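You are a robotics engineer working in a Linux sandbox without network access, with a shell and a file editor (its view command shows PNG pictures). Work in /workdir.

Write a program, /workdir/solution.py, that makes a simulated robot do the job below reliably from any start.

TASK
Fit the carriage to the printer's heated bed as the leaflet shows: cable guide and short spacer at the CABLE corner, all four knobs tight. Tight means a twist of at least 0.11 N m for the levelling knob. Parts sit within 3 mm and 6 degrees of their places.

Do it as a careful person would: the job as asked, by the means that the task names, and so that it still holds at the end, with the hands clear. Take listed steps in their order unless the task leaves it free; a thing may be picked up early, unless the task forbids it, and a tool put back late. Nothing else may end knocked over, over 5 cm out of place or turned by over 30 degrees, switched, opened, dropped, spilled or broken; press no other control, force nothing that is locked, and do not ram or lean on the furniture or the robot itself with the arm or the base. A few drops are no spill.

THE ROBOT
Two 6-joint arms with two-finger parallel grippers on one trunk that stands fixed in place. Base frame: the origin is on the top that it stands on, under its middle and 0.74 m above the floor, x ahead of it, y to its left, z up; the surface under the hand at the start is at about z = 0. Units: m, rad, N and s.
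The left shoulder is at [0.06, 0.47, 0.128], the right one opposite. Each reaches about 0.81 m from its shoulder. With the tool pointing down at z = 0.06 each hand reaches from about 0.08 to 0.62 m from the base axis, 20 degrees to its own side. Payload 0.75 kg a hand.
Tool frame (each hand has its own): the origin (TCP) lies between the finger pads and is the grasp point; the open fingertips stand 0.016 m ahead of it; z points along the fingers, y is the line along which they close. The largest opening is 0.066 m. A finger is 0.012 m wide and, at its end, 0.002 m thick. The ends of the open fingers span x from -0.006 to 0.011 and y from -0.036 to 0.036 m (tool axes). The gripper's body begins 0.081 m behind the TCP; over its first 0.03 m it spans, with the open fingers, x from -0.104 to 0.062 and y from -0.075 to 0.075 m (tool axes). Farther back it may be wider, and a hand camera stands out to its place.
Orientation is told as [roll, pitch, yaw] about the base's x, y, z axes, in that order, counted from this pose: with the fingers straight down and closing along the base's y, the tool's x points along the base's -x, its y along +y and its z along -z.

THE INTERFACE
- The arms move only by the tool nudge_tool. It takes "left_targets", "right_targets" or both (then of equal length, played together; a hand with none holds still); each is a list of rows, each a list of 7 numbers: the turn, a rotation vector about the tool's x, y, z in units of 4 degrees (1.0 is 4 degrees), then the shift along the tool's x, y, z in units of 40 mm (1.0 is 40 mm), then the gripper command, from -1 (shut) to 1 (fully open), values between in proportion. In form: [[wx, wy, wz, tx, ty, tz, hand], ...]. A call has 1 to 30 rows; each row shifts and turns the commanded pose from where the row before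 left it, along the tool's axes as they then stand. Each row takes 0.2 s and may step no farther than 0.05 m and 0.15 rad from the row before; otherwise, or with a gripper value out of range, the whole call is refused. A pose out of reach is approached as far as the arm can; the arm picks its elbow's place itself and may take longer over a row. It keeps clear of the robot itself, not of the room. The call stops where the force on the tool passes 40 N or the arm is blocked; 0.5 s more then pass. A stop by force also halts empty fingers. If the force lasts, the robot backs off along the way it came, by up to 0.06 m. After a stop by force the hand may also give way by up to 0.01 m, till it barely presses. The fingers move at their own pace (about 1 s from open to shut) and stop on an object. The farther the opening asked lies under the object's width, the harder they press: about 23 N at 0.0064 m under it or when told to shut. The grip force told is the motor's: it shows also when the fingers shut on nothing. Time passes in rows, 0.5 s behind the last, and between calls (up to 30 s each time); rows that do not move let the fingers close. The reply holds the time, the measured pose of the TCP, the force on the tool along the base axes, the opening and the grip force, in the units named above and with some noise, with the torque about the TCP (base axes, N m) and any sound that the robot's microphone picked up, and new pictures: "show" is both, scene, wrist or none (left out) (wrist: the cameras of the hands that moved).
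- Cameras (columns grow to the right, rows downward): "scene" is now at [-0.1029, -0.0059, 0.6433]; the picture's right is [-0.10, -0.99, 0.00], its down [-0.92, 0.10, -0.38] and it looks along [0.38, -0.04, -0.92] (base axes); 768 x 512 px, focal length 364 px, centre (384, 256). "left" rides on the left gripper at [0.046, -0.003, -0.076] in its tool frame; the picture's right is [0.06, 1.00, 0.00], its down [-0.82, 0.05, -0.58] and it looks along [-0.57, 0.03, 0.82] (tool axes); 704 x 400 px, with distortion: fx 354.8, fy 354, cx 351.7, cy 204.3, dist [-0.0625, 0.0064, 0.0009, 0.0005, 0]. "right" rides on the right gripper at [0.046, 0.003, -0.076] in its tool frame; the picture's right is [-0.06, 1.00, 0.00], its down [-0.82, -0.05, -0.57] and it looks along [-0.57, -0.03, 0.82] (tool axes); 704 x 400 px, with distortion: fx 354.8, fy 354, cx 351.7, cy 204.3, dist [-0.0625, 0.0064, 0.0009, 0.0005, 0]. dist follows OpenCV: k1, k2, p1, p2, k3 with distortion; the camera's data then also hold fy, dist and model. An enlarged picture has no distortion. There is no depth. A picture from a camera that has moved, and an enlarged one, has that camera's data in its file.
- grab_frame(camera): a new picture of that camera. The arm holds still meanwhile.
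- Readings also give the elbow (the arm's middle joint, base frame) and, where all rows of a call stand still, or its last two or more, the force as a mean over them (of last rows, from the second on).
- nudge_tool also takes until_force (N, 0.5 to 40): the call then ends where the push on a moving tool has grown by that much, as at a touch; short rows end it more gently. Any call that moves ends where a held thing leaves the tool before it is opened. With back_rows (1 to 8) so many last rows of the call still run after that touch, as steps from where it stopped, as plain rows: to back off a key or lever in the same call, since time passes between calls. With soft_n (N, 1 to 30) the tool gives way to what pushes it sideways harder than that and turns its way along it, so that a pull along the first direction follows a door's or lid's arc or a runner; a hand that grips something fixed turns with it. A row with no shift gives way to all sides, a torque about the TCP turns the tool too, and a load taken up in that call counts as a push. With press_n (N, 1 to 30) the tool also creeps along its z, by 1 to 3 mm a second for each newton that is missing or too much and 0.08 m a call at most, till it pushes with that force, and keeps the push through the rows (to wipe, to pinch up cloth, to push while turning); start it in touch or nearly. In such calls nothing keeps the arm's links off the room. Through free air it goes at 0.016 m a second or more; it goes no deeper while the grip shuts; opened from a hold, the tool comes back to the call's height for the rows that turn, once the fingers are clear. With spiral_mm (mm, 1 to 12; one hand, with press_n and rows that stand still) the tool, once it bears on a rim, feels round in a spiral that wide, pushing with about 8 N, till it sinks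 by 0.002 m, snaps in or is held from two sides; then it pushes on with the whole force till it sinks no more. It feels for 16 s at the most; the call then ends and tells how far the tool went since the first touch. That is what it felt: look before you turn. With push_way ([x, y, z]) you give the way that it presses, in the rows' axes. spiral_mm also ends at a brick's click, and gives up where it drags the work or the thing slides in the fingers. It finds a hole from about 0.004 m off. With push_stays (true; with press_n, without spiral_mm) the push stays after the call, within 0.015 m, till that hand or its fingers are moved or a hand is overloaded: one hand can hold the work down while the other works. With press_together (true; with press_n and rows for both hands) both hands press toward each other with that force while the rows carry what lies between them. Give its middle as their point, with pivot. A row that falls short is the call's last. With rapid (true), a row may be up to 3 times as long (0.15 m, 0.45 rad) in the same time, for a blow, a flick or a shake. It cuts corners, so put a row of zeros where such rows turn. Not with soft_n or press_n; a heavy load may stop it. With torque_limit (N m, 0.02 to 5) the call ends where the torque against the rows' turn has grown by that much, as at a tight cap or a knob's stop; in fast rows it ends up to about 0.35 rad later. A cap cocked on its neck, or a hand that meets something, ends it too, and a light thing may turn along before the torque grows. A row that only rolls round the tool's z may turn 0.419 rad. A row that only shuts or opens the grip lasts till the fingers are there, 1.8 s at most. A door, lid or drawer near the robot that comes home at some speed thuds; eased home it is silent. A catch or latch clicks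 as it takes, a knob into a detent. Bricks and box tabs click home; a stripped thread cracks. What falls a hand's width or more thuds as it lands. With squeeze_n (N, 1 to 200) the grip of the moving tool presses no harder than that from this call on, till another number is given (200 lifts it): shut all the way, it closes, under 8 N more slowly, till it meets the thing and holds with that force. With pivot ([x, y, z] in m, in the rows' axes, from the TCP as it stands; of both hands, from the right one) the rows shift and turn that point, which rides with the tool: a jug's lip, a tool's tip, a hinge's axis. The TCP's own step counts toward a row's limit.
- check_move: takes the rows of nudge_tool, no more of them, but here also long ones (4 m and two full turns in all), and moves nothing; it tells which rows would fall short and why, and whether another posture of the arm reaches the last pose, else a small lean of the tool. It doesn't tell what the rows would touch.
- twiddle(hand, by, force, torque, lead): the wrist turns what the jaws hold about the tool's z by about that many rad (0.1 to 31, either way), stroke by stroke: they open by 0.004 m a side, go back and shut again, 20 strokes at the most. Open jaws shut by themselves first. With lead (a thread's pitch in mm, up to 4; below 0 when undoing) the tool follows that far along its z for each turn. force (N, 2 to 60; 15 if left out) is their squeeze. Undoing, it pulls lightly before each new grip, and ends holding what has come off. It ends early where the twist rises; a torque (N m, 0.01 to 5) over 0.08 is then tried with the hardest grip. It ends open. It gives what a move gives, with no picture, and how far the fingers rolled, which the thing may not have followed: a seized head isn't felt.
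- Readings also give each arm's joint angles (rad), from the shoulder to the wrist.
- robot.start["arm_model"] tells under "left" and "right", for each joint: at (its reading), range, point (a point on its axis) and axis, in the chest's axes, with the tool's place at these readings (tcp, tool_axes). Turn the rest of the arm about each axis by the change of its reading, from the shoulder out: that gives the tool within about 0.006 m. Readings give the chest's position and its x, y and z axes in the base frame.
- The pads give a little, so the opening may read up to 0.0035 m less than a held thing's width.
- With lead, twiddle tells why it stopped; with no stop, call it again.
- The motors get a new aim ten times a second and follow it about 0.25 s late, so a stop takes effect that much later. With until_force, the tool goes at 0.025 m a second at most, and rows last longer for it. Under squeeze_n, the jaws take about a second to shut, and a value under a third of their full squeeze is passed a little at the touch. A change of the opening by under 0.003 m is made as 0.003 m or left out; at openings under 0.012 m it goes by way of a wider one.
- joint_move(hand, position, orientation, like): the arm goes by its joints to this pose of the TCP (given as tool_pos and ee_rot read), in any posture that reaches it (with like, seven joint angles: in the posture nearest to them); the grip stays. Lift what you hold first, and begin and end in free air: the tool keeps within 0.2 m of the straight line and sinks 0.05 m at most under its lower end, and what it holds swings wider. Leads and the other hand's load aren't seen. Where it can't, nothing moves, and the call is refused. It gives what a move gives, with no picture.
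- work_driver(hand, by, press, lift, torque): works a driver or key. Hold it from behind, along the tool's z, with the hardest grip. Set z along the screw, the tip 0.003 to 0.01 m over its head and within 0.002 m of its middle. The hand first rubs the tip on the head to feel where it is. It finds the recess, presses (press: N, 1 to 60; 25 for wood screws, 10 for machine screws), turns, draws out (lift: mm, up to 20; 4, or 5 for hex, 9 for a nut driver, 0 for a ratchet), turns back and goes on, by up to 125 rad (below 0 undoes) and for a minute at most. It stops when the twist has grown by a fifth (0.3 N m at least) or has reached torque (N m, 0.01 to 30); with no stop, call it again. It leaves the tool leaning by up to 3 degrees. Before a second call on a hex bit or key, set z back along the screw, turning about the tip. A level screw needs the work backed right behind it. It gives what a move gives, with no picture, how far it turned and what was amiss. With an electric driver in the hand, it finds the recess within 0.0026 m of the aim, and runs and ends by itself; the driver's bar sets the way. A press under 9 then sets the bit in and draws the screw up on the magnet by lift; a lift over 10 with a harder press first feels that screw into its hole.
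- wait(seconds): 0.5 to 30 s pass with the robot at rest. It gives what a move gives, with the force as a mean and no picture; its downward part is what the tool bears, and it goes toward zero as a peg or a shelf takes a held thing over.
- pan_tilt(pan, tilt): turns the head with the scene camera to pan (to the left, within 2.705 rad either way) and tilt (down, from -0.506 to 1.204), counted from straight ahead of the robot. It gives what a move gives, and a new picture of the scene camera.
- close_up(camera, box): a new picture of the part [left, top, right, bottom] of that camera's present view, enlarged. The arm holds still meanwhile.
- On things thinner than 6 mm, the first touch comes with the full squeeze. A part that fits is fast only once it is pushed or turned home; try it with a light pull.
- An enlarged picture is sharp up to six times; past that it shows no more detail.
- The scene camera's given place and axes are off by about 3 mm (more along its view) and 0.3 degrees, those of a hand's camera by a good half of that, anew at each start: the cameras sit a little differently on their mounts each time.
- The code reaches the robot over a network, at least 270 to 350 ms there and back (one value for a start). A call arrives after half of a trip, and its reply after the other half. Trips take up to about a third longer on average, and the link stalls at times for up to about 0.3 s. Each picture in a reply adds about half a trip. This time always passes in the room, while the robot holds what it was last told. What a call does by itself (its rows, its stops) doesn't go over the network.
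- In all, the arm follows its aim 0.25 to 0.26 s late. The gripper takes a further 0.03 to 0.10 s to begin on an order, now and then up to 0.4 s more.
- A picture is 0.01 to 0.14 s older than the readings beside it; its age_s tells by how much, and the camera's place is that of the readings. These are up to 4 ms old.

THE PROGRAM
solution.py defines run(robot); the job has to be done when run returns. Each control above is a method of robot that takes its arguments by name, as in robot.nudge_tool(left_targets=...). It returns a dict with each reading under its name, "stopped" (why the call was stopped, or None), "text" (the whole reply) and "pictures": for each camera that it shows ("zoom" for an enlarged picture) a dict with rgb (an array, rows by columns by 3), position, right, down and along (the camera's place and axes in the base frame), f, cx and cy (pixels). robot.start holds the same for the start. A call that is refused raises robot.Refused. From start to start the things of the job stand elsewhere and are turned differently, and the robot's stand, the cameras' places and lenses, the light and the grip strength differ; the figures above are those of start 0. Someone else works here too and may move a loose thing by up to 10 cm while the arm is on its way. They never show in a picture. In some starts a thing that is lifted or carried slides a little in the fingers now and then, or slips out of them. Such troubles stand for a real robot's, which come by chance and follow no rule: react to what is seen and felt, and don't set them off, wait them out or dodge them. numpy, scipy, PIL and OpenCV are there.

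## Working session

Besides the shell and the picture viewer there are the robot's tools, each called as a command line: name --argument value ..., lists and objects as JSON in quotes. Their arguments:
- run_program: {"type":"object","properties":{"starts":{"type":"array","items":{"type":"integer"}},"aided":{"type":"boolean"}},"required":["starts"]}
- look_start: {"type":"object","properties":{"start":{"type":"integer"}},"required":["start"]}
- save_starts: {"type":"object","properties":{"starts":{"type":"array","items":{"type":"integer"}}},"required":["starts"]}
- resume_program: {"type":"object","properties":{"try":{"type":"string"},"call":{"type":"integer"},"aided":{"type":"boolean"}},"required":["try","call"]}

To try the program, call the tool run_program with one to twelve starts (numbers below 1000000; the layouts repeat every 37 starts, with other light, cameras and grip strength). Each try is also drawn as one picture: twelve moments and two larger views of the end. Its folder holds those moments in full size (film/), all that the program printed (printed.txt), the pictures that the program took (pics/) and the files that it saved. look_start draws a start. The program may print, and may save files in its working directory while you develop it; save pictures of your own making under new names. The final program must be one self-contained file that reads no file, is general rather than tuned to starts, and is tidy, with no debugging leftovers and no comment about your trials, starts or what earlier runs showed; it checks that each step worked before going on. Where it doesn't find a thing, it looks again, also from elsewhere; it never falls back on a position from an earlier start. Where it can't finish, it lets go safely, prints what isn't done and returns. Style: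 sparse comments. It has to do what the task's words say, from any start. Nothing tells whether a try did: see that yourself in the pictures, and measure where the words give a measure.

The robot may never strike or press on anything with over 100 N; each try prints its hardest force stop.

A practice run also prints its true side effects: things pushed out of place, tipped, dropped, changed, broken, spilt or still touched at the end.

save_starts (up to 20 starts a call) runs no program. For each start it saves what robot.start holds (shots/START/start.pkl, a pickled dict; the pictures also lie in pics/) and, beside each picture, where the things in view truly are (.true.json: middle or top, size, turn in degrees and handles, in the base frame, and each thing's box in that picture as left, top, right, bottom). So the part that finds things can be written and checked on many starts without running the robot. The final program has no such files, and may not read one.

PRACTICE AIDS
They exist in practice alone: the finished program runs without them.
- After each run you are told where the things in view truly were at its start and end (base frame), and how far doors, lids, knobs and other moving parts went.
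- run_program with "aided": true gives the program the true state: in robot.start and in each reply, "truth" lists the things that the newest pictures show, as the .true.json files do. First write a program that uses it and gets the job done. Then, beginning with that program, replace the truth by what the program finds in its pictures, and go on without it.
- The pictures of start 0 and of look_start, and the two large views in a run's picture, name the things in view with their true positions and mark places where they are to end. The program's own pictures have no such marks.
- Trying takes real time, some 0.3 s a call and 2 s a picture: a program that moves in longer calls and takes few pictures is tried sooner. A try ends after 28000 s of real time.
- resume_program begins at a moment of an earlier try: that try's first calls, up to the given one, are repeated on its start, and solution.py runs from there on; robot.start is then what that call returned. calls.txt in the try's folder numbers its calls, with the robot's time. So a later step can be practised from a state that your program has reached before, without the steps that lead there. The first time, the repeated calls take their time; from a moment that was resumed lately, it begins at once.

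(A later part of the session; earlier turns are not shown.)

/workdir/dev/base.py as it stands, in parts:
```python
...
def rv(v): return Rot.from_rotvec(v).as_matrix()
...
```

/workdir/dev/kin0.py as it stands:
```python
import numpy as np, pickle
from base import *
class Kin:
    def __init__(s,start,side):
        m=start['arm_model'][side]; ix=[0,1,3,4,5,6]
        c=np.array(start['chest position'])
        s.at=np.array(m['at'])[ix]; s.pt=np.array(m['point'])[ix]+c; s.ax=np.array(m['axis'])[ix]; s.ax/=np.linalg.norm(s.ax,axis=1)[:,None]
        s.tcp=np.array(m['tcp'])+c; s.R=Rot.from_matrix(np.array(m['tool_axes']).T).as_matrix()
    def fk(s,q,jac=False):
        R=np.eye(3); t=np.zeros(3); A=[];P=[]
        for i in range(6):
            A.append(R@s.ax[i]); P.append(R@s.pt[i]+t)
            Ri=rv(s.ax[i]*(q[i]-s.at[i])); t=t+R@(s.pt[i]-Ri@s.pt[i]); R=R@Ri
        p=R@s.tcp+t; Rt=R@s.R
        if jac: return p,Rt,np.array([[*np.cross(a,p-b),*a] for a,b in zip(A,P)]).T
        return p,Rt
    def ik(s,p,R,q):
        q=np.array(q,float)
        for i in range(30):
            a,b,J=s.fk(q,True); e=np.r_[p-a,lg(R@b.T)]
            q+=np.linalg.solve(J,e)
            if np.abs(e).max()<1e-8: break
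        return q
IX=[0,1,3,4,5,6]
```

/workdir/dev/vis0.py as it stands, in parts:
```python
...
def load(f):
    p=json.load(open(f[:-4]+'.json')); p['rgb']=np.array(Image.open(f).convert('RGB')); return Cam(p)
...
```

```bash
cd /workdir; cat dev/bedfit0.py; cat dev/e4.py; ls runs/006_start0 runs/006_start0/pics | head -120
```

```text
from vis0 import *
from kin0 import Kin,IX
ZB=0.004
def sample(img,uv):
    sh=uv.shape[:-1]; uv=uv.reshape(sh[0],-1,2).astype(np.float32)
    return cv2.remap(img,uv[...,0],uv[...,1],cv2.INTER_LINEAR,borderMode=cv2.BORDER_REPLICATE).reshape(sh+img.shape[2:])
def free_mask(cam,side):
    m=np.zeros(cam.rgb.shape[:2],np.uint8); m[2:-2,2:-2]=1
    if side:
        for poly in ([[0,172],[240,110],[252,160],[160,400],[0,400]],[[704,212],[458,124],[446,175],[520,400],[704,400]]):
            p=np.array(poly)
            if side=='right': p[:,0]=704-p[:,0]
            cv2.fillPoly(m,[p],0)
    return m
def skew_jac(cam,X):
    J=np.zeros((len(X),2,6)); u=cam.px(X); D=np.stack([(cam.px(X+e*1e-5)-u)/1e-5 for e in np.eye(3)],-1)
    return u,D
STR0,STRP=-0.08765,0.005335
def bed_edges(n=50):
    t=np.linspace(-0.097,0.097,n); P=[];N=[]
    for k in range(4):
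        R=rv([0,0,k*np.pi/2]); P.append(np.c_[t,0*t+0.1,0*t+ZB]@R.T); N.append(np.tile(R[:,1],(n,1)))
    P=np.vstack(P);N=np.vstack(N); keep=~((P[:,1]>0.099)&(P[:,0]>-0.065)&(P[:,0]<-0.02))
    return P[keep],N[keep]
def bed_stripes():
    X,Y=np.meshgrid(STR0+STRP*np.arange(34),np.linspace(-0.082,0.082,21)); X=X.ravel();Y=Y.ravel()
    keep=~((abs(X)<0.05)&(Y<-0.052))&~((X<-0.025)&(Y>0.04))&(np.hypot(abs(X)-0.075,abs(Y)-0.075)>0.008)
    P=np.c_[X,Y,0*X+ZB][keep]; return P,np.tile([1.,0,0],(len(P),1))
def bed_ring():
    a=np.linspace(0,2*np.pi,40,endpoint=False); N=np.c_[np.cos(a),np.sin(a),0*a]
    return np.array([-0.0752,0.0752,ZB])+0.01545*N,N
def search(cam,img,mask,R,t,P,N,kind,rad,w):
    X=P@R.T+t; ok=X[:,2]>0.03; P,N,X=P[ok],N[ok],X[ok]
    u=cam.px(X); T=np.cross(N,[0,0,1.]); tv=cam.px(X+T@R.T*1e-4)-u; nv=cam.px(X+N@R.T*1e-4)-u
    n=np.c_[tv[:,1],-tv[:,0]]; n/=np.linalg.norm(n,axis=1)[:,None]; sc=(n*nv).sum(1)*1e4; n*=np.sign(sc)[:,None]; sc=abs(sc)
    h,wd=mask.shape; ok=(u[:,0]>0)&(u[:,0]<wd-1)&(u[:,1]>0)&(u[:,1]<h-1)&(np.hypot(X[:,0],X[:,1])<1.45*X[:,2])
    ok[ok]&=mask[u[ok,1].astype(int),u[ok,0].astype(int)]>0
    if kind=='stripe': ok&=sc*STRP>6
    P,u,n,sc=P[ok],u[ok],n[ok],sc[ok]
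    if not len(P): return P,n,u,np.zeros(0)
    tg=np.c_[-n[:,1],n[:,0]]
    if kind=='stripe':
        s=np.linspace(-1,1,24,endpoint=False)+1/24; win=np.cos(s*np.pi/2)**2
        uv=u[:,None,None]+n[:,None,None]*(s[None,:,None,None]*(sc*STRP)[:,None,None,None])+tg[:,None,None]*np.arange(-4,5,2)[None,None,:,None]
        v=sample(img,uv).mean(2); m=sample(mask,uv).min((1,2))>0
        v=v-(v*win).sum(1,keepdims=True)/win.sum(); v-=s*((v*win*s).sum(1,keepdims=True)/(win*s*s).sum())
        z=(v*win*np.exp(2j*np.pi*s)).sum(1)/win.sum(); q=2*abs(z)**2/((v*v*win).sum(1)/win.sum()+1e-9)
        d=np.angle(z)/(2*np.pi)*sc*STRP; ok=m&(q>0.5)
        return P[ok],n[ok],(u+n*d[:,None])[ok],q[ok]
    st=max(0.5,w/4); k=int(round(w/st)); m_=int(rad/st)+1; s=np.arange(-m_-k,m_+k+1)*st
    uv=u[:,None,None]+n[:,None,None]*s[None,:,None,None]+tg[:,None,None]*np.arange(-2,3,2)[None,None,:,None]
    v=sample(img,uv).mean(2); m=sample(mask,uv[:,:,1]).astype(np.float32)
    x=np.arange(-k,k+1)/k*2.2
    ker=x*np.exp(-x*x/2) if kind=='step' else (1-x*x*2)*np.exp(-x*x)
    ker-=ker.mean(); ker/=ker[ker>0].sum()
    W=np.lib.stride_tricks.sliding_window_view
    r=(W(v,2*k+1,axis=1)@ker)*(W(m,2*k+1,axis=1).min(2))
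    i=np.clip(r.argmax(1),1,r.shape[1]-2); a=np.arange(len(r)); l,c,g=r[a,i-1],r[a,i],r[a,i+1]
    ok=(c>=l)&(c>=g)&(l>0)&(g>0)
    d=(i-m_+0.5*(l-g)/np.minimum(l-2*c+g,-1e-9))*st
    return P[ok],n[ok],(u+n*d[:,None])[ok],c[ok]
def solve(cam,R,t,obs,R0_,t0_,W0,scale,its=5):
    P=np.vstack([o[0] for o in obs]); n=np.vstack([o[1] for o in obs]); u=np.vstack([o[2] for o in obs]); w=np.concatenate([o[3] for o in obs])
    for it in range(its):
        X=P@R.T+t; uu,D=skew_jac(cam,X); g=np.einsum('ni,nij->nj',n,D); J=np.c_[g,np.cross(X,g)]
        r=((u-uu)*n).sum(1); ww=w/(1+(r/scale)**2)**2/scale**2
        dR=R@R0_.T; e=np.r_[t-dR@t0_,lg(dR)]
        H=J.T@(J*ww[:,None])+W0; dx=np.linalg.solve(H,J.T@(ww*r)-W0@e)
        Q=rv(dx[3:]); R=Q@R; t=Q@t+dx[:3]
    return R,t,r,H
def fit_bed(cam,R,t,side,sig=(0.01,0.08),dbg=None):
    f=cam.rgb.astype(np.float32); mask=free_mask(cam,side)
    g=cv2.GaussianBlur(f,(0,0),0.8)
    wood=np.clip((g[...,0]-g[...,2])/(g.sum(2)+60)*6,-0.1,0.7); lum=np.log(g.mean(2)+15)
    W0=np.diag([1/sig[0]**2]*3+[1/sig[1]**2]*3); R0_,t0_=R,t
    E=bed_edges();S=bed_stripes();C=bed_ring()
    for rad,w,scale in [(50,10,25),(30,8,12),(15,6,5),(8,4,2),(4,3,1),(3,2.5,0.7),(3,2.5,0.5)]:
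        P,n,u,c=search(cam,wood,mask,R,t,*E,'step',rad,w); k=c>0.15
        obs=[(P[k],n[k],u[k],np.minimum(c[k]/0.3,1)*(0.3 if rad>4 else 1))]
        if rad<=3:
            obs.append(search(cam,lum,mask,R,t,*S,'stripe',0,0))
            P,n,u,c=search(cam,lum,mask,R,t,*C,'ridge',rad,5); k=c>0.25
            obs.append((P[k],n[k],u[k],np.ones(k.sum())))
        R,t,r,H=solve(cam,R,t,obs,R0_,t0_,W0,scale)
    return R,t,obs,r,H
def draw(cam,R,t,obs,r):
    im=cam.rgb.copy(); u=np.vstack([o[2] for o in obs])
    for p,e in zip(u,r): cv2.circle(im,tuple(np.round(p*8).astype(int)),8,(0,255,0) if abs(e)<0.7 else (255,0,0),-1,cv2.LINE_AA,3)
    for sx in(-1,1):
        for sy in(-1,1):
            X=np.array([[sx*.075,sy*.075,z] for z in(ZB,0.038)])@R.T+t
            if X[:,2].min()>0.03:
                for p in cam.px(X): cv2.circle(im,tuple(np.round(p*8).astype(int)),10,(255,0,255),-1,cv2.LINE_AA,3)
    return im
def slim(r):
    return {k:v for k,v in r.items()}
def run(robot):
    t0=time.time()
    T=robot.start['truth']; get=lambda n:[o for o in T if o['name']==n]
    L=Arm(robot,'left'); Rr=Arm(robot,'right'); LOG.append(('start','left',L.cp,L.cR,robot.start))
    b=get('heated bed')[0]; bed=np.array(b['centre']); bed[2]=0
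    Rr.go([0.28,-0.47,0.2],yawR(0.),show='wrist',tag='park'); L.go([0.28,0.47,0.2],yawR(0.),show='wrist',tag='park')
    r=robot.pan_tilt(pan=0.0,tilt=1.15); LOG.append(('scene',None,None,None,r)); T=r['truth']
    sc=r['pictures']['scene']
    def pj(P):
        d=np.array(P)-sc['position']; z=d@sc['along']; return [sc['cx']+sc['f']*(d@sc['right'])/z,sc['cy']+sc['f']*(d@sc['down'])/z]
    def zoom(cam,c,w,tag):
        h=w*(2/3 if cam=='scene' else 400/704)
        LOG.append((tag,cam,None,None,robot.close_up(camera=cam,box=[int(c[0]-w/2),int(c[1]-h/2),int(c[0]+w/2),int(c[1]+h/2)])))
    zoom('scene',pj(bed),210,'zbed'); zoom('scene',pj(get('bed carriage')[0]['centre']),210,'zcarr')
    zoom('scene',pj([0.3,0.26,0]),290,'ztile'); zoom('scene',pj([0.08,0.24,0]),290,'ztile')
    zoom('scene',pj(get('cable guide')[0]['centre']),128,'zguide')
    rng=np.random.default_rng(1)
    A=L; K=Kin(robot.start,'left')
    for o,yaws in [(get('cable guide')[0],(0,-1.6,-3.0)),(get('short spacer')[0],(-0.8,)),(get('long spacer')[0],(-0.8,)),(max(get('levelling knob'),key=lambda o:o['tilt']),(-1.2,))]:
        for y in yaws:
            c=o['centre']; A.go([c[0],c[1],0.115],yawR(y)); A.go([c[0],c[1],0.075],show='wrist',tag=o['name']); zoom('left',[352,100],300,'z'+o['name'])
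    A.go([0.2,0.2,0.12],yawR(-0.8))
    A.go(bed+[-0.03,0.06,0.13],yawR(-0.8)); A.go(bed+[-0.03,0.06,0.09],tag='pre',hold=2)
    q0=K.ik(A.cp,A.cR,A.q[IX]); J=K.fk(q0,True)[2]
    def play(qs,tag,**kw):
        rows=[]
        for q in qs: rows+=A.rows(*K.fk(q),1.0,n=1)
        r=robot.nudge_tool(left_targets=rows,**kw); A.read(r); LOG.append((tag,'left',A.cp,A.cR,r))
    amp=np.array([20,0,30,40,-30,0])*1e-3; amd=np.array([12,0,18,24,15,0])*1e-3
    for m in 'CEFDG':
        for i in range(12):
            d=np.r_[rng.uniform(-2,2,2)*1e-3,0,0,0,0]; q=q0+np.linalg.solve(J,d); q[1]=q0[1]
            if m=='C': qs=[q-amp,q-amp,q-amp/2,q,q]
            if m=='E': qs=[q-amp*1.5,q-amp*1.5,q,q]
            if m=='F': qs=[q-amp,q-amp,q-amp*.6,q-amp*.35,q-amp*.2,q-amp*.1,q-amp*.03,q,q]
            if m=='D': qs=[q+amd*(-1)**k*(1-k/10)*1.5 for k in range(11)]
            if m=='G': qs=[q+amd*(-1)**(k//2)*(1-(k//2)/8) for k in range(17)]
            play(qs,m,**({'show':'wrist'} if m=='C' else {}))
    for i in range(3):
        r=robot.wait(seconds=2); LOG.append(('wait','left',A.cp,A.cR,r))
    for d in ([0,0,0.02],[0.03,0,0.02],[0.03,0.03,0.01],[0.031,0.03,0.01]):
        p=A.cp+d; r=robot.joint_move(hand='left',position=list(p),orientation=[0,0,-0.8]); print('jm',r['time_s'],(np.array(r['left_tool_pos'])-p)*1e3,r['left_ee_rot'],r['text'].split('\n')[0])
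    for w in (0.4,-0.35,-0.52):
        r=robot.nudge_tool(left_targets=[[0,0,0,0,0,0,w]],show='wrist'); print(w,r['left_width'],r['time_s']); LOG.append(('width','left',None,None,r))
    print('total',time.time()-t0)
    dump()
runs/006_start0:
calls.txt
film
film.png
log.pkl
pics
printed.txt
solution.py

runs/006_start0/pics:
000_left.json
000_left.png
000_right.json
000_right.png
000_scene.json
000_scene.png
001_right.json
001_right.png
002_left.json
002_left.png
003_scene.json
003_scene.png
004_zoom.json
004_zoom.png
005_zoom.json
005_zoom.png
006_zoom.json
006_zoom.png
007_zoom.json
007_zoom.png
008_zoom.json
008_zoom.png
010_left.json
010_left.png
012_zoom.json
012_zoom.png
014_left.json
014_left.png
016_zoom.json
016_zoom.png
018_left.json
018_left.png
020_zoom.json
020_zoom.png
023_left.json
023_left.png
024_zoom.json
024_zoom.png
026_left.json
026_left.png
027_zoom.json
027_zoom.png
030_left.json
030_left.png
031_zoom.json
031_zoom.png
036_left.json
036_left.png
038_left.json
038_left.png
039_left.json
039_left.png
040_left.json
040_left.png
042_left.json
042_left.png
043_left.json
043_left.png
044_left.json
044_left.png
046_left.json
046_left.png
047_left.json
047_left.png
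048_left.json
048_left.png
050_left.json
050_left.png
051_left.json
051_left.png
125_left.json
125_left.png
126_left.json
126_left.png
127_left.json
127_left.png
```

View /workdir/runs/006_start0/pics/003_scene.png

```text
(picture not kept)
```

```bash
cd /workdir; cat dev/mont.py; python3 dev/mont.py /tmp/m1.png 2 1 runs/006_start0/pics/00{4,5,6,8}_zoom.png; python3 dev/mont.py /tmp/m2.png 2 1 runs/006_start0/pics/{010_left,012_zoom,023_left,024_zoom,030_left,031_zoom}.png; python3 - <<'E'
import pickle
L=pickle.load(open('runs/006_start0/log.pkl','rb'))
for t in L:
    if t[0]=='scene':
        for o in t[4]['truth']: print(o)
E
```

```text
import sys
from PIL import Image, ImageDraw
def mont(files,out,cols=2,scale=1.0):
    ims=[Image.open(f).convert('RGB') for f in files]
    w=int(max(i.width for i in ims)*scale); h=int(max(i.height for i in ims)*scale)
    W=Image.new('RGB',(w*cols,h*((len(ims)+cols-1)//cols)))
    for k,(i,f) in enumerate(zip(ims,files)):
        i=i.resize((int(i.width*scale),int(i.height*scale)),Image.LANCZOS)
        ImageDraw.Draw(i).text((3,3),f.split('/')[-1][:-4],fill=(255,255,0))
        W.paste(i,((k%cols)*w,(k//cols)*h))
    W.save(out)
if __name__=='__main__':
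    mont(sys.argv[4:],sys.argv[1],int(sys.argv[2]),float(sys.argv[3]))
{'name': 'heated bed', 'centre': [0.213, 0.011, 0.019], 'size': [0.2, 0.2, 0.038], 'yaw': -85.0, 'tilt': 0, 'foot_top_z': [0.0, 0.038]}
{'name': 'cable guide', 'centre': [0.324, 0.37, 0.015], 'size': [0.018, 0.049, 0.019], 'yaw': 154.0, 'tilt': 16, 'foot_top_z': [-0.001, 0.03]}
{'name': 'short spacer', 'centre': [0.227, 0.368, 0.015], 'size': [0.016, 0.015, 0.014], 'yaw': 112.0, 'tilt': 0, 'foot_top_z': [0.008, 0.022]}
{'name': 'long spacer', 'centre': [0.234, 0.304, 0.017], 'size': [0.016, 0.015, 0.018], 'yaw': -79.0, 'tilt': 0, 'foot_top_z': [0.008, 0.026]}
{'name': 'long spacer', 'centre': [0.243, 0.215, 0.017], 'size': [0.016, 0.015, 0.018], 'yaw': -1.0, 'tilt': 0, 'foot_top_z': [0.008, 0.026]}
{'name': 'long spacer', 'centre': [0.22, 0.185, 0.017], 'size': [0.016, 0.015, 0.018], 'yaw': -92.0, 'tilt': 0, 'foot_top_z': [0.008, 0.026]}
{'name': 'bed carriage', 'centre': [0.225, -0.272, 0.018], 'size': [0.168, 0.168, 0.02], 'yaw': 85.0, 'tilt': 0, 'foot_top_z': [0.008, 0.028]}
{'name': 'levelling knob', 'centre': [0.161, 0.343, 0.015], 'size': [0.04, 0.04, 0.014], 'yaw': -92.0, 'tilt': 0, 'foot_top_z': [0.008, 0.022]}
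{'name': 'levelling knob', 'centre': [0.118, 0.269, 0.013], 'size': [0.04, 0.04, 0.014], 'yaw': 28.0, 'tilt': 32, 'foot_top_z': [-0.007, 0.033]}
{'name': 'levelling knob', 'centre': [0.167, 0.17, 0.015], 'size': [0.04, 0.04, 0.014], 'yaw': 112.0, 'tilt': 0, 'foot_top_z': [0.008, 0.022]}
{'name': 'levelling knob', 'centre': [0.301, 0.21, 0.015], 'size': [0.04, 0.04, 0.014], 'yaw': 15.0, 'tilt': 0, 'foot_top_z': [0.008, 0.022]}
{'name': 'spacer board', 'centre': [0.223, 0.266, 0.006], 'size': [0.22, 0.2, 0.012], 'yaw': -92.0, 'tilt': 0, 'foot_top_z': [0.0, 0.012]}
{'name': 'model kit box', 'centre': [0.52, -0.43, 0.035], 'size': [0.24, 0.15, 0.07], 'yaw': -96.0, 'tilt': 0, 'foot_top_z': [0.0, 0.07]}
{'name': 'carriage board', 'centre': [0.235, -0.231, 0.004], 'size': [0.19, 0.2, 0.008], 'yaw': -87.0, 'tilt': 0, 'foot_top_z': [0.0, 0.008]}
```

View /tmp/m1.png

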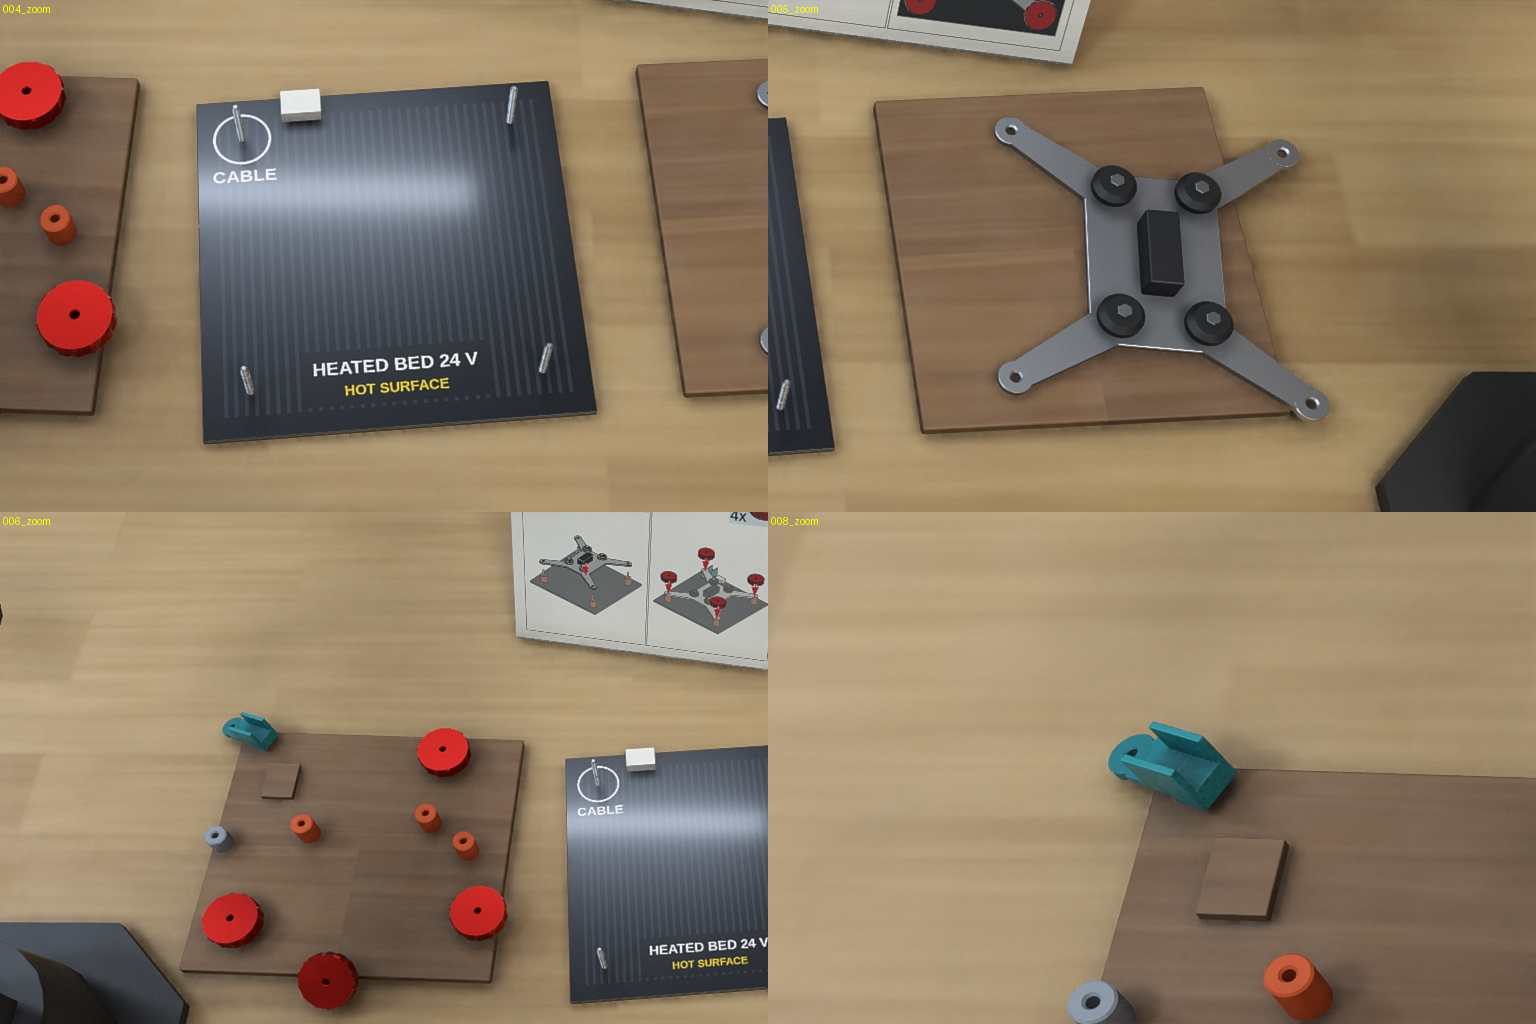

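View /tmp/m2.png

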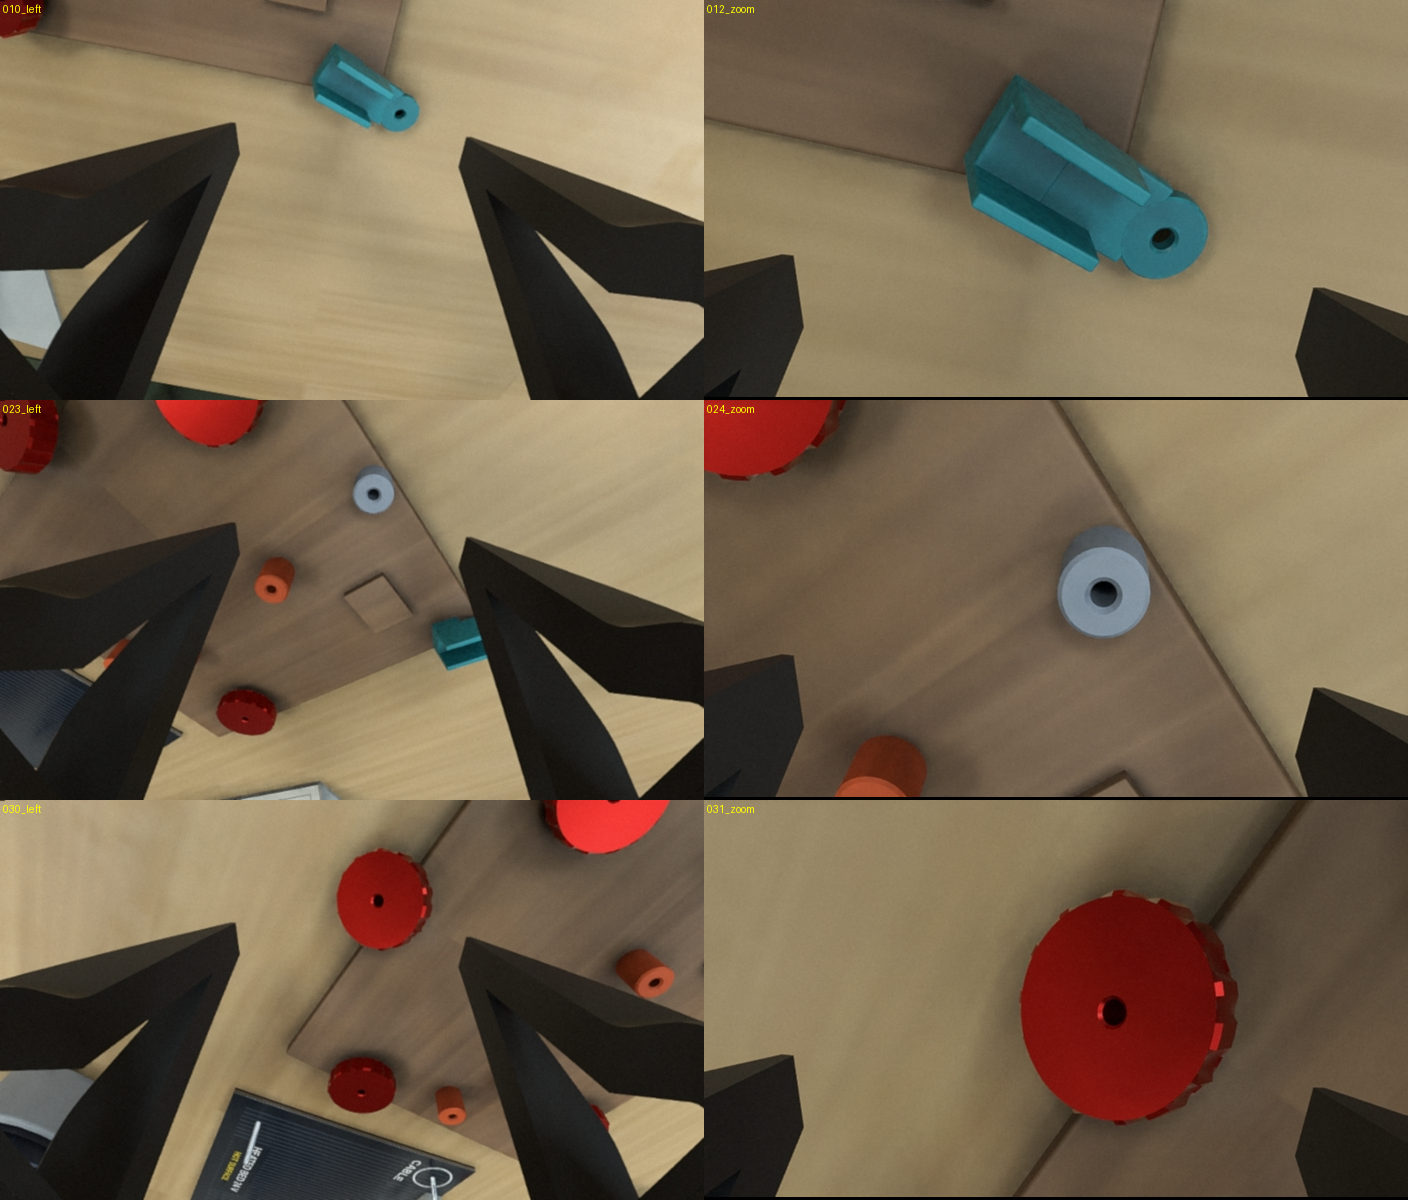

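```bash
cd /workdir/dev; cat > /tmp/r.py <<'E'
import sys; sys.path.insert(0,'/workdir/dev')
from kin0 import *
import json,glob
st=pickle.load(open('/workdir/shots/0/start.pkl','rb'))
print(st.keys())
m=st['arm_model']['left']; print(m['range'])
K=Kin(st,'left')
z=np.zeros(6)
R=np.eye(3);t=np.zeros(3)
for i in range(6):
    print(i,R@K.ax[i],R@K.pt[i]+t)
    Ri=rv(K.ax[i]*(0-K.at[i])); t=t+R@(K.pt[i]-Ri@K.pt[i]); R=R@Ri
print(K.fk(z))
for s in range(20):
    T=json.load(open(glob.glob(f'/workdir/shots/{s}/pics/*scene.true.json')[0]))
    T=T if isinstance(T,list) else T['things']
    b=[o for o in T if o['name']=='heated bed'][0]
    c=np.array(b['centre'][:2]); R=rv([0,0,np.radians(b['yaw'])])[:2,:2]
    out=[]
    for x,y in[(-1,1),(1,1),(1,-1),(-1,-1)]:
        p=c+R@np.array([x,y])*0.075
        out.append('%.3f/%.3f'%(np.hypot(*(p-[.06,.47])),np.hypot(*(p-[.06,-.47]))))
    print(s,c,b['yaw'],out)
E
python3 /tmp/r.py; cd ..; python3 dev/mont.py /tmp/m1.png 2 1 runs/006_start0/pics/{002_left,125_left,126_left,127_left}.png; python3 dev/mont.py /tmp/m2.png 4 0.6 shots/{1,2,3,4,5,6,7,8,9,10,11,13,14,15,16,18}/pics/*scene.png
```

```text
dict_keys(['stopped', 'text', 'time_s', 'left_tool_pos', 'left_ee_rot', 'left_contact_force', 'left_moment', 'left_width', 'left_grip_force', 'left_joint angles', 'left_elbow', 'right_tool_pos', 'right_ee_rot', 'right_contact_force', 'right_moment', 'right_width', 'right_grip_force', 'right_joint angles', 'right_elbow', 'chest position', 'chest axes', 'head pan, tilt', 'pictures', 'arm_model'])
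[[-3.05433, 3.05433], [-1.81514, 1.22173], [0.0, 0.0], [0.03491, 3.10669], [-3.05433, 3.05433], [-1.8326, 2.19911], [-3.05433, 3.05433]]
0 [ 0.  0. -1.] [0.06   0.47   0.0802]
1 [0. 1. 0.] [0.06   0.47   0.1282]
2 [ 0.  1. -0.] [0.1196 0.47   0.4283]
3 [ 0.  0. -1.] [0.1196 0.47   0.6282]
4 [-0.      1.      0.0001] [0.1195 0.47   0.7283]
5 [ 0. -0. -1.] [0.1196 0.47   0.8331]
(array([0.1195, 0.47  , 0.9281]), array([[ 1.    ,  0.0008, -0.0008],
       [-0.0008,  1.    ,  0.    ],
       [ 0.0008, -0.    ,  1.    ]]))
0 [0.213 0.011] -85.0 ['0.438/0.604', '0.577/0.475', '0.547/0.409', '0.397/0.554']
1 [0.305 0.029] -85.0 ['0.477/0.659', '0.605/0.540', '0.551/0.454', '0.407/0.590']
2 [ 0.244 -0.032] -91.0 ['0.501/0.574', '0.633/0.444', '0.586/0.380', '0.440/0.526']
3 [0.243 0.022] -93.0 ['0.459/0.621', '0.585/0.485', '0.529/0.434', '0.386/0.582']
4 [ 0.325 -0.08 ] -90.0 ['0.584/0.576', '0.711/0.463', '0.653/0.368', '0.512/0.502']
5 [0.29  0.057] -84.0 ['0.444/0.678', '0.573/0.556', '0.522/0.474', '0.376/0.612']
6 [ 0.284 -0.047] -92.0 ['0.537/0.580', '0.664/0.455', '0.607/0.380', '0.465/0.523']
7 [ 0.277 -0.035] -89.0 ['0.518/0.588', '0.649/0.465', '0.599/0.386', '0.454/0.528']
8 [0.231 0.005] -93.0 ['0.467/0.600', '0.595/0.464', '0.544/0.414', '0.399/0.563']
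9 [ 0.308 -0.026] -88.0 ['0.527/0.612', '0.655/0.494', '0.600/0.406', '0.457/0.544']
10 [ 0.309 -0.084] 1.0 ['0.510/0.491', '0.576/0.564', '0.707/0.451', '0.654/0.356']
11 [ 0.274 -0.044] -90.0 ['0.526/0.578', '0.656/0.455', '0.605/0.378', '0.460/0.520']
12 [0.222 0.016] -84.0 ['0.436/0.613', '0.575/0.485', '0.545/0.415', '0.395/0.558']
13 [0.226 0.023] -90.0 ['0.443/0.617', '0.575/0.482', '0.530/0.428', '0.383/0.575']
14 [ 0.324 -0.086] 169.0 ['0.721/0.438', '0.640/0.369', '0.511/0.514', '0.609/0.566']
15 [0.216 0.001] -87.0 ['0.451/0.595', '0.589/0.464', '0.554/0.401', '0.405/0.547']
16 [ 0.275 -0.03 ] -90.0 ['0.515/0.591', '0.644/0.466', '0.592/0.391', '0.447/0.534']
17 [ 0.22  -0.023] -85.0 ['0.471/0.575', '0.611/0.449', '0.582/0.377', '0.432/0.521']
18 [0.349 0.011] -92.0 ['0.533/0.664', '0.647/0.542', '0.572/0.460', '0.439/0.599']
19 [0.218 0.005] -1.0 ['0.398/0.558', '0.456/0.597', '0.589/0.461', '0.545/0.410']
```

View /tmp/m1.png

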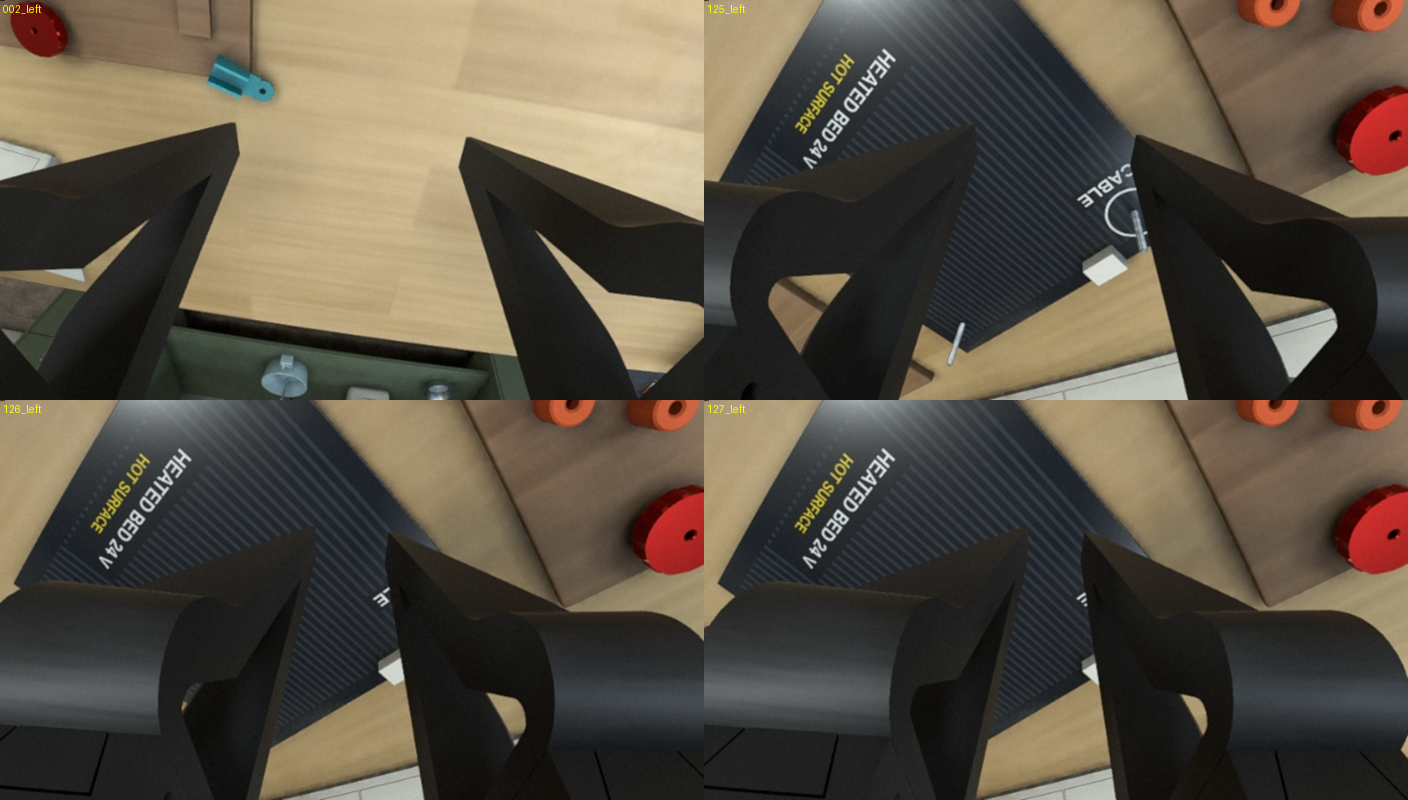

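View /tmp/m2.png

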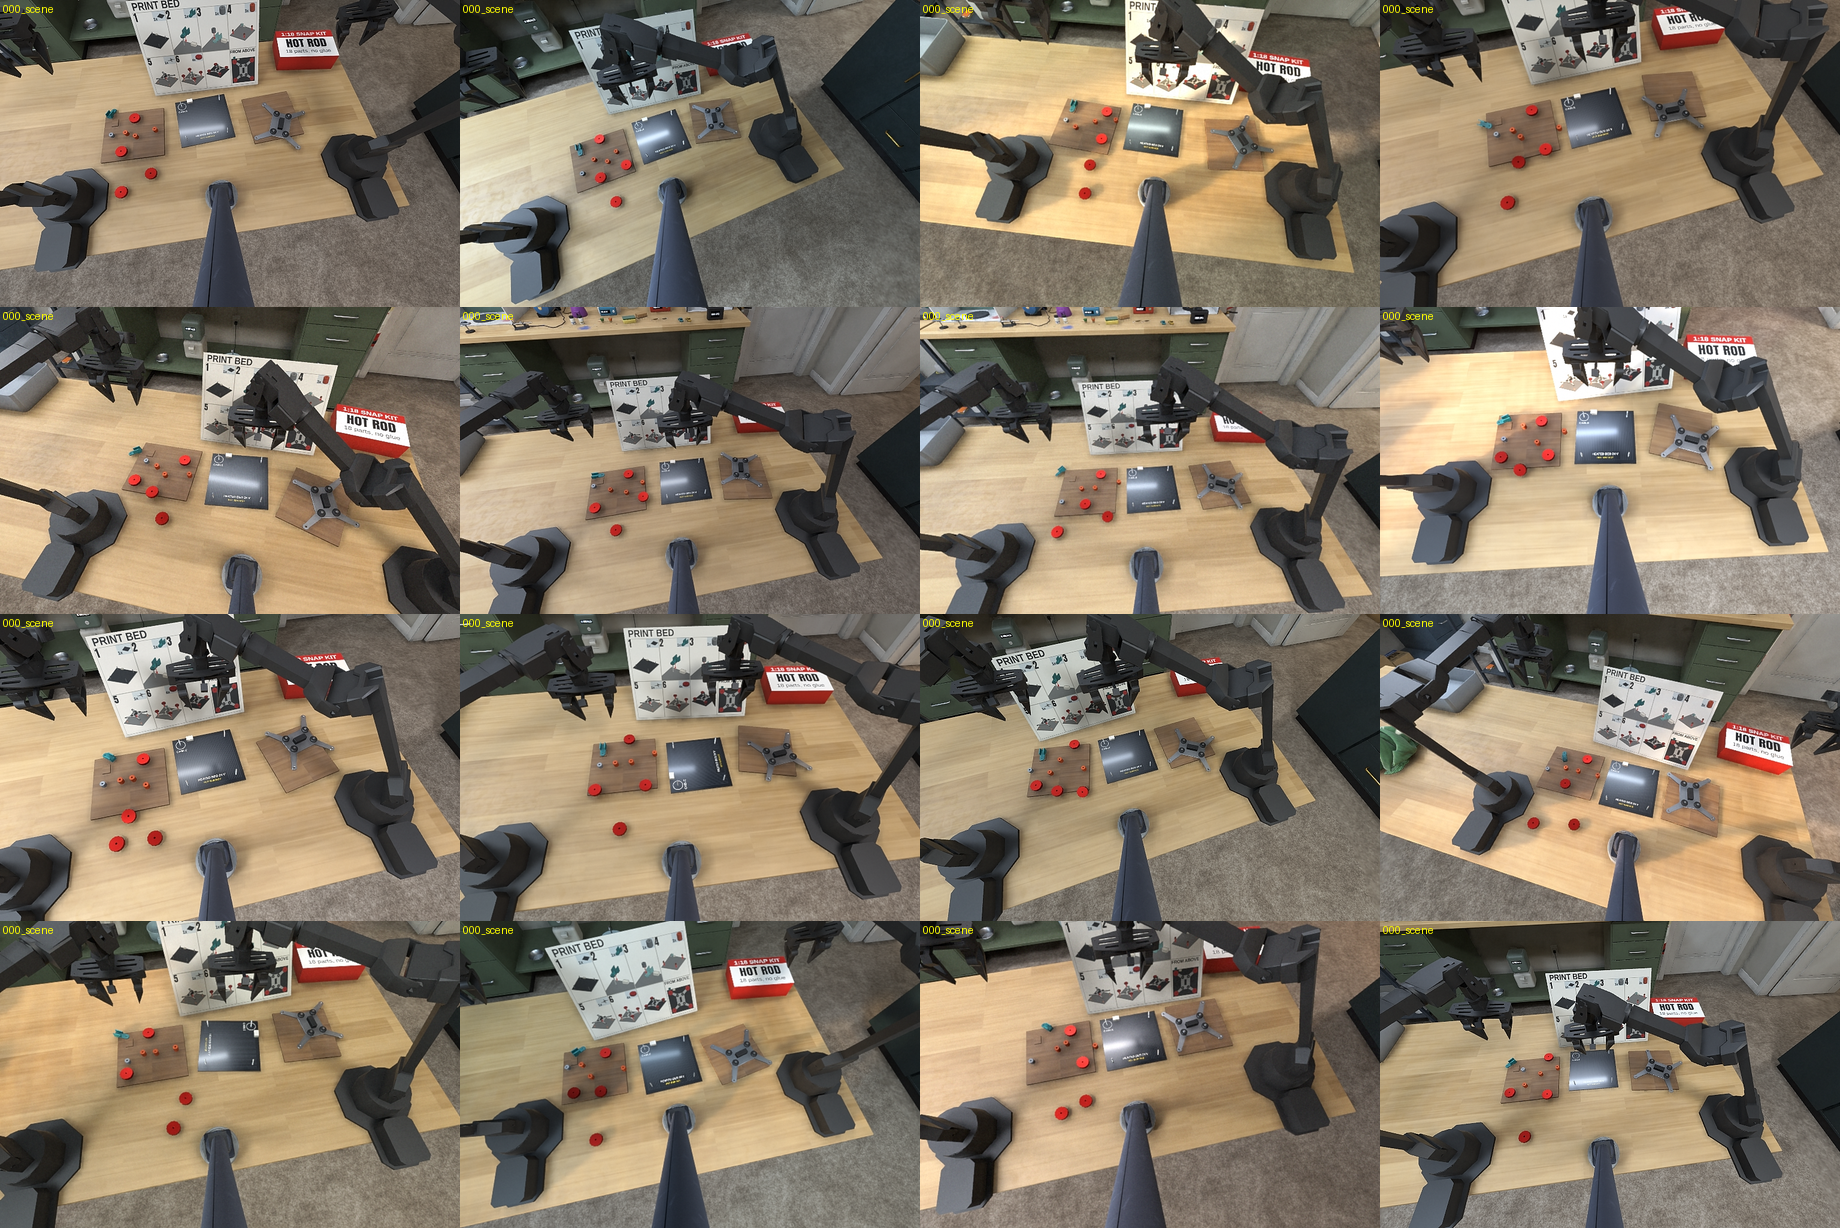

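```bash
cd /workdir; ls runs/006_start1/pics | grep zoom.png | tr '\n' ' '; python3 dev/mont.py /tmp/m1.png 3 0.95 runs/006_start{0,1,2,7}/pics/0{12,16,20}_zoom.png
```

```text
004_zoom.png 005_zoom.png 006_zoom.png 007_zoom.png 008_zoom.png 012_zoom.png 016_zoom.png 020_zoom.png 024_zoom.png 027_zoom.png 031_zoom.png Traceback (most recent call last):
  File "/workdir/dev/mont.py", line 13, in <module>
    mont(sys.argv[4:],sys.argv[1],int(sys.argv[2]),float(sys.argv[3]))
    ~~~~^^^^^^^^^^^^^^^^^^^^^^^^^^^^^^^^^^^^^^^^^^^^^^^^^^^^^^^^^^^^^^
  File "/workdir/dev/mont.py", line 4, in mont
    ims=[Image.open(f).convert('RGB') for f in files]
         ~~~~~~~~~~^^^
    fp = builtins.open(filename, "rb")
FileNotFoundError: [Errno 2] No such file or directory: 'runs/006_start2/pics/012_zoom.png'
```

View /tmp/m1.png

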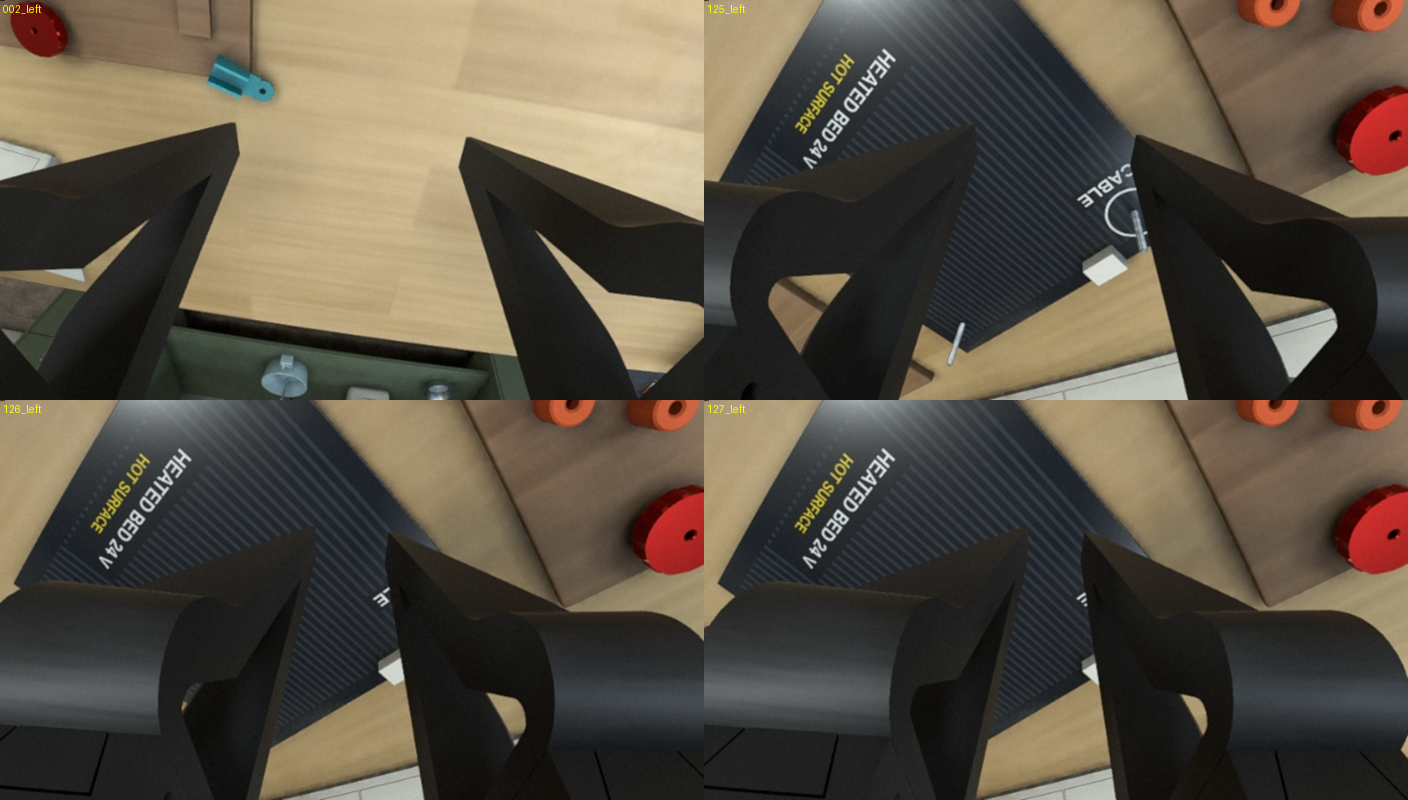

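```bash
cd /workdir; cat > /tmp/g.py <<'E'
import sys; sys.path.insert(0,'/workdir/dev')
from vis0 import *
tiles=[]
for s in (0,1,2,7,8,11):
    L=pickle.load(open(f'/workdir/runs/006_start{s}/log.pkl','rb'))
    for t in L:
        if t[0] in('zcable guide','zguide'):
            im=np.array(t[4]['pictures']['zoom']['rgb']); f=im.astype(int)
            m=(f[...,1]-f[...,0]>25)&(f[...,2]-f[...,0]>25)
            ys,xs=np.nonzero(m)
            if len(ys)<100: tiles.append(np.zeros((420,420,3),np.uint8)); continue
            c=((xs.min()+xs.max())/2,(ys.min()+ys.max())/2); h=max(np.ptp(xs),np.ptp(ys))*1.15
            M=np.array([[420/h,0,210-c[0]*420/h],[0,420/h,210-c[1]*420/h]])
            o=cv2.warpAffine(im,M,(420,420),flags=cv2.INTER_CUBIC)
            o=(255*(o/255.)**0.75).astype(np.uint8)
            tiles.append(o)
W=np.vstack([np.hstack(tiles[i:i+4]) for i in range(4,20,4)])
Image.fromarray(W).save('/tmp/m1.png')
E
python3 /tmp/g.py
```

```text
(no output)
```

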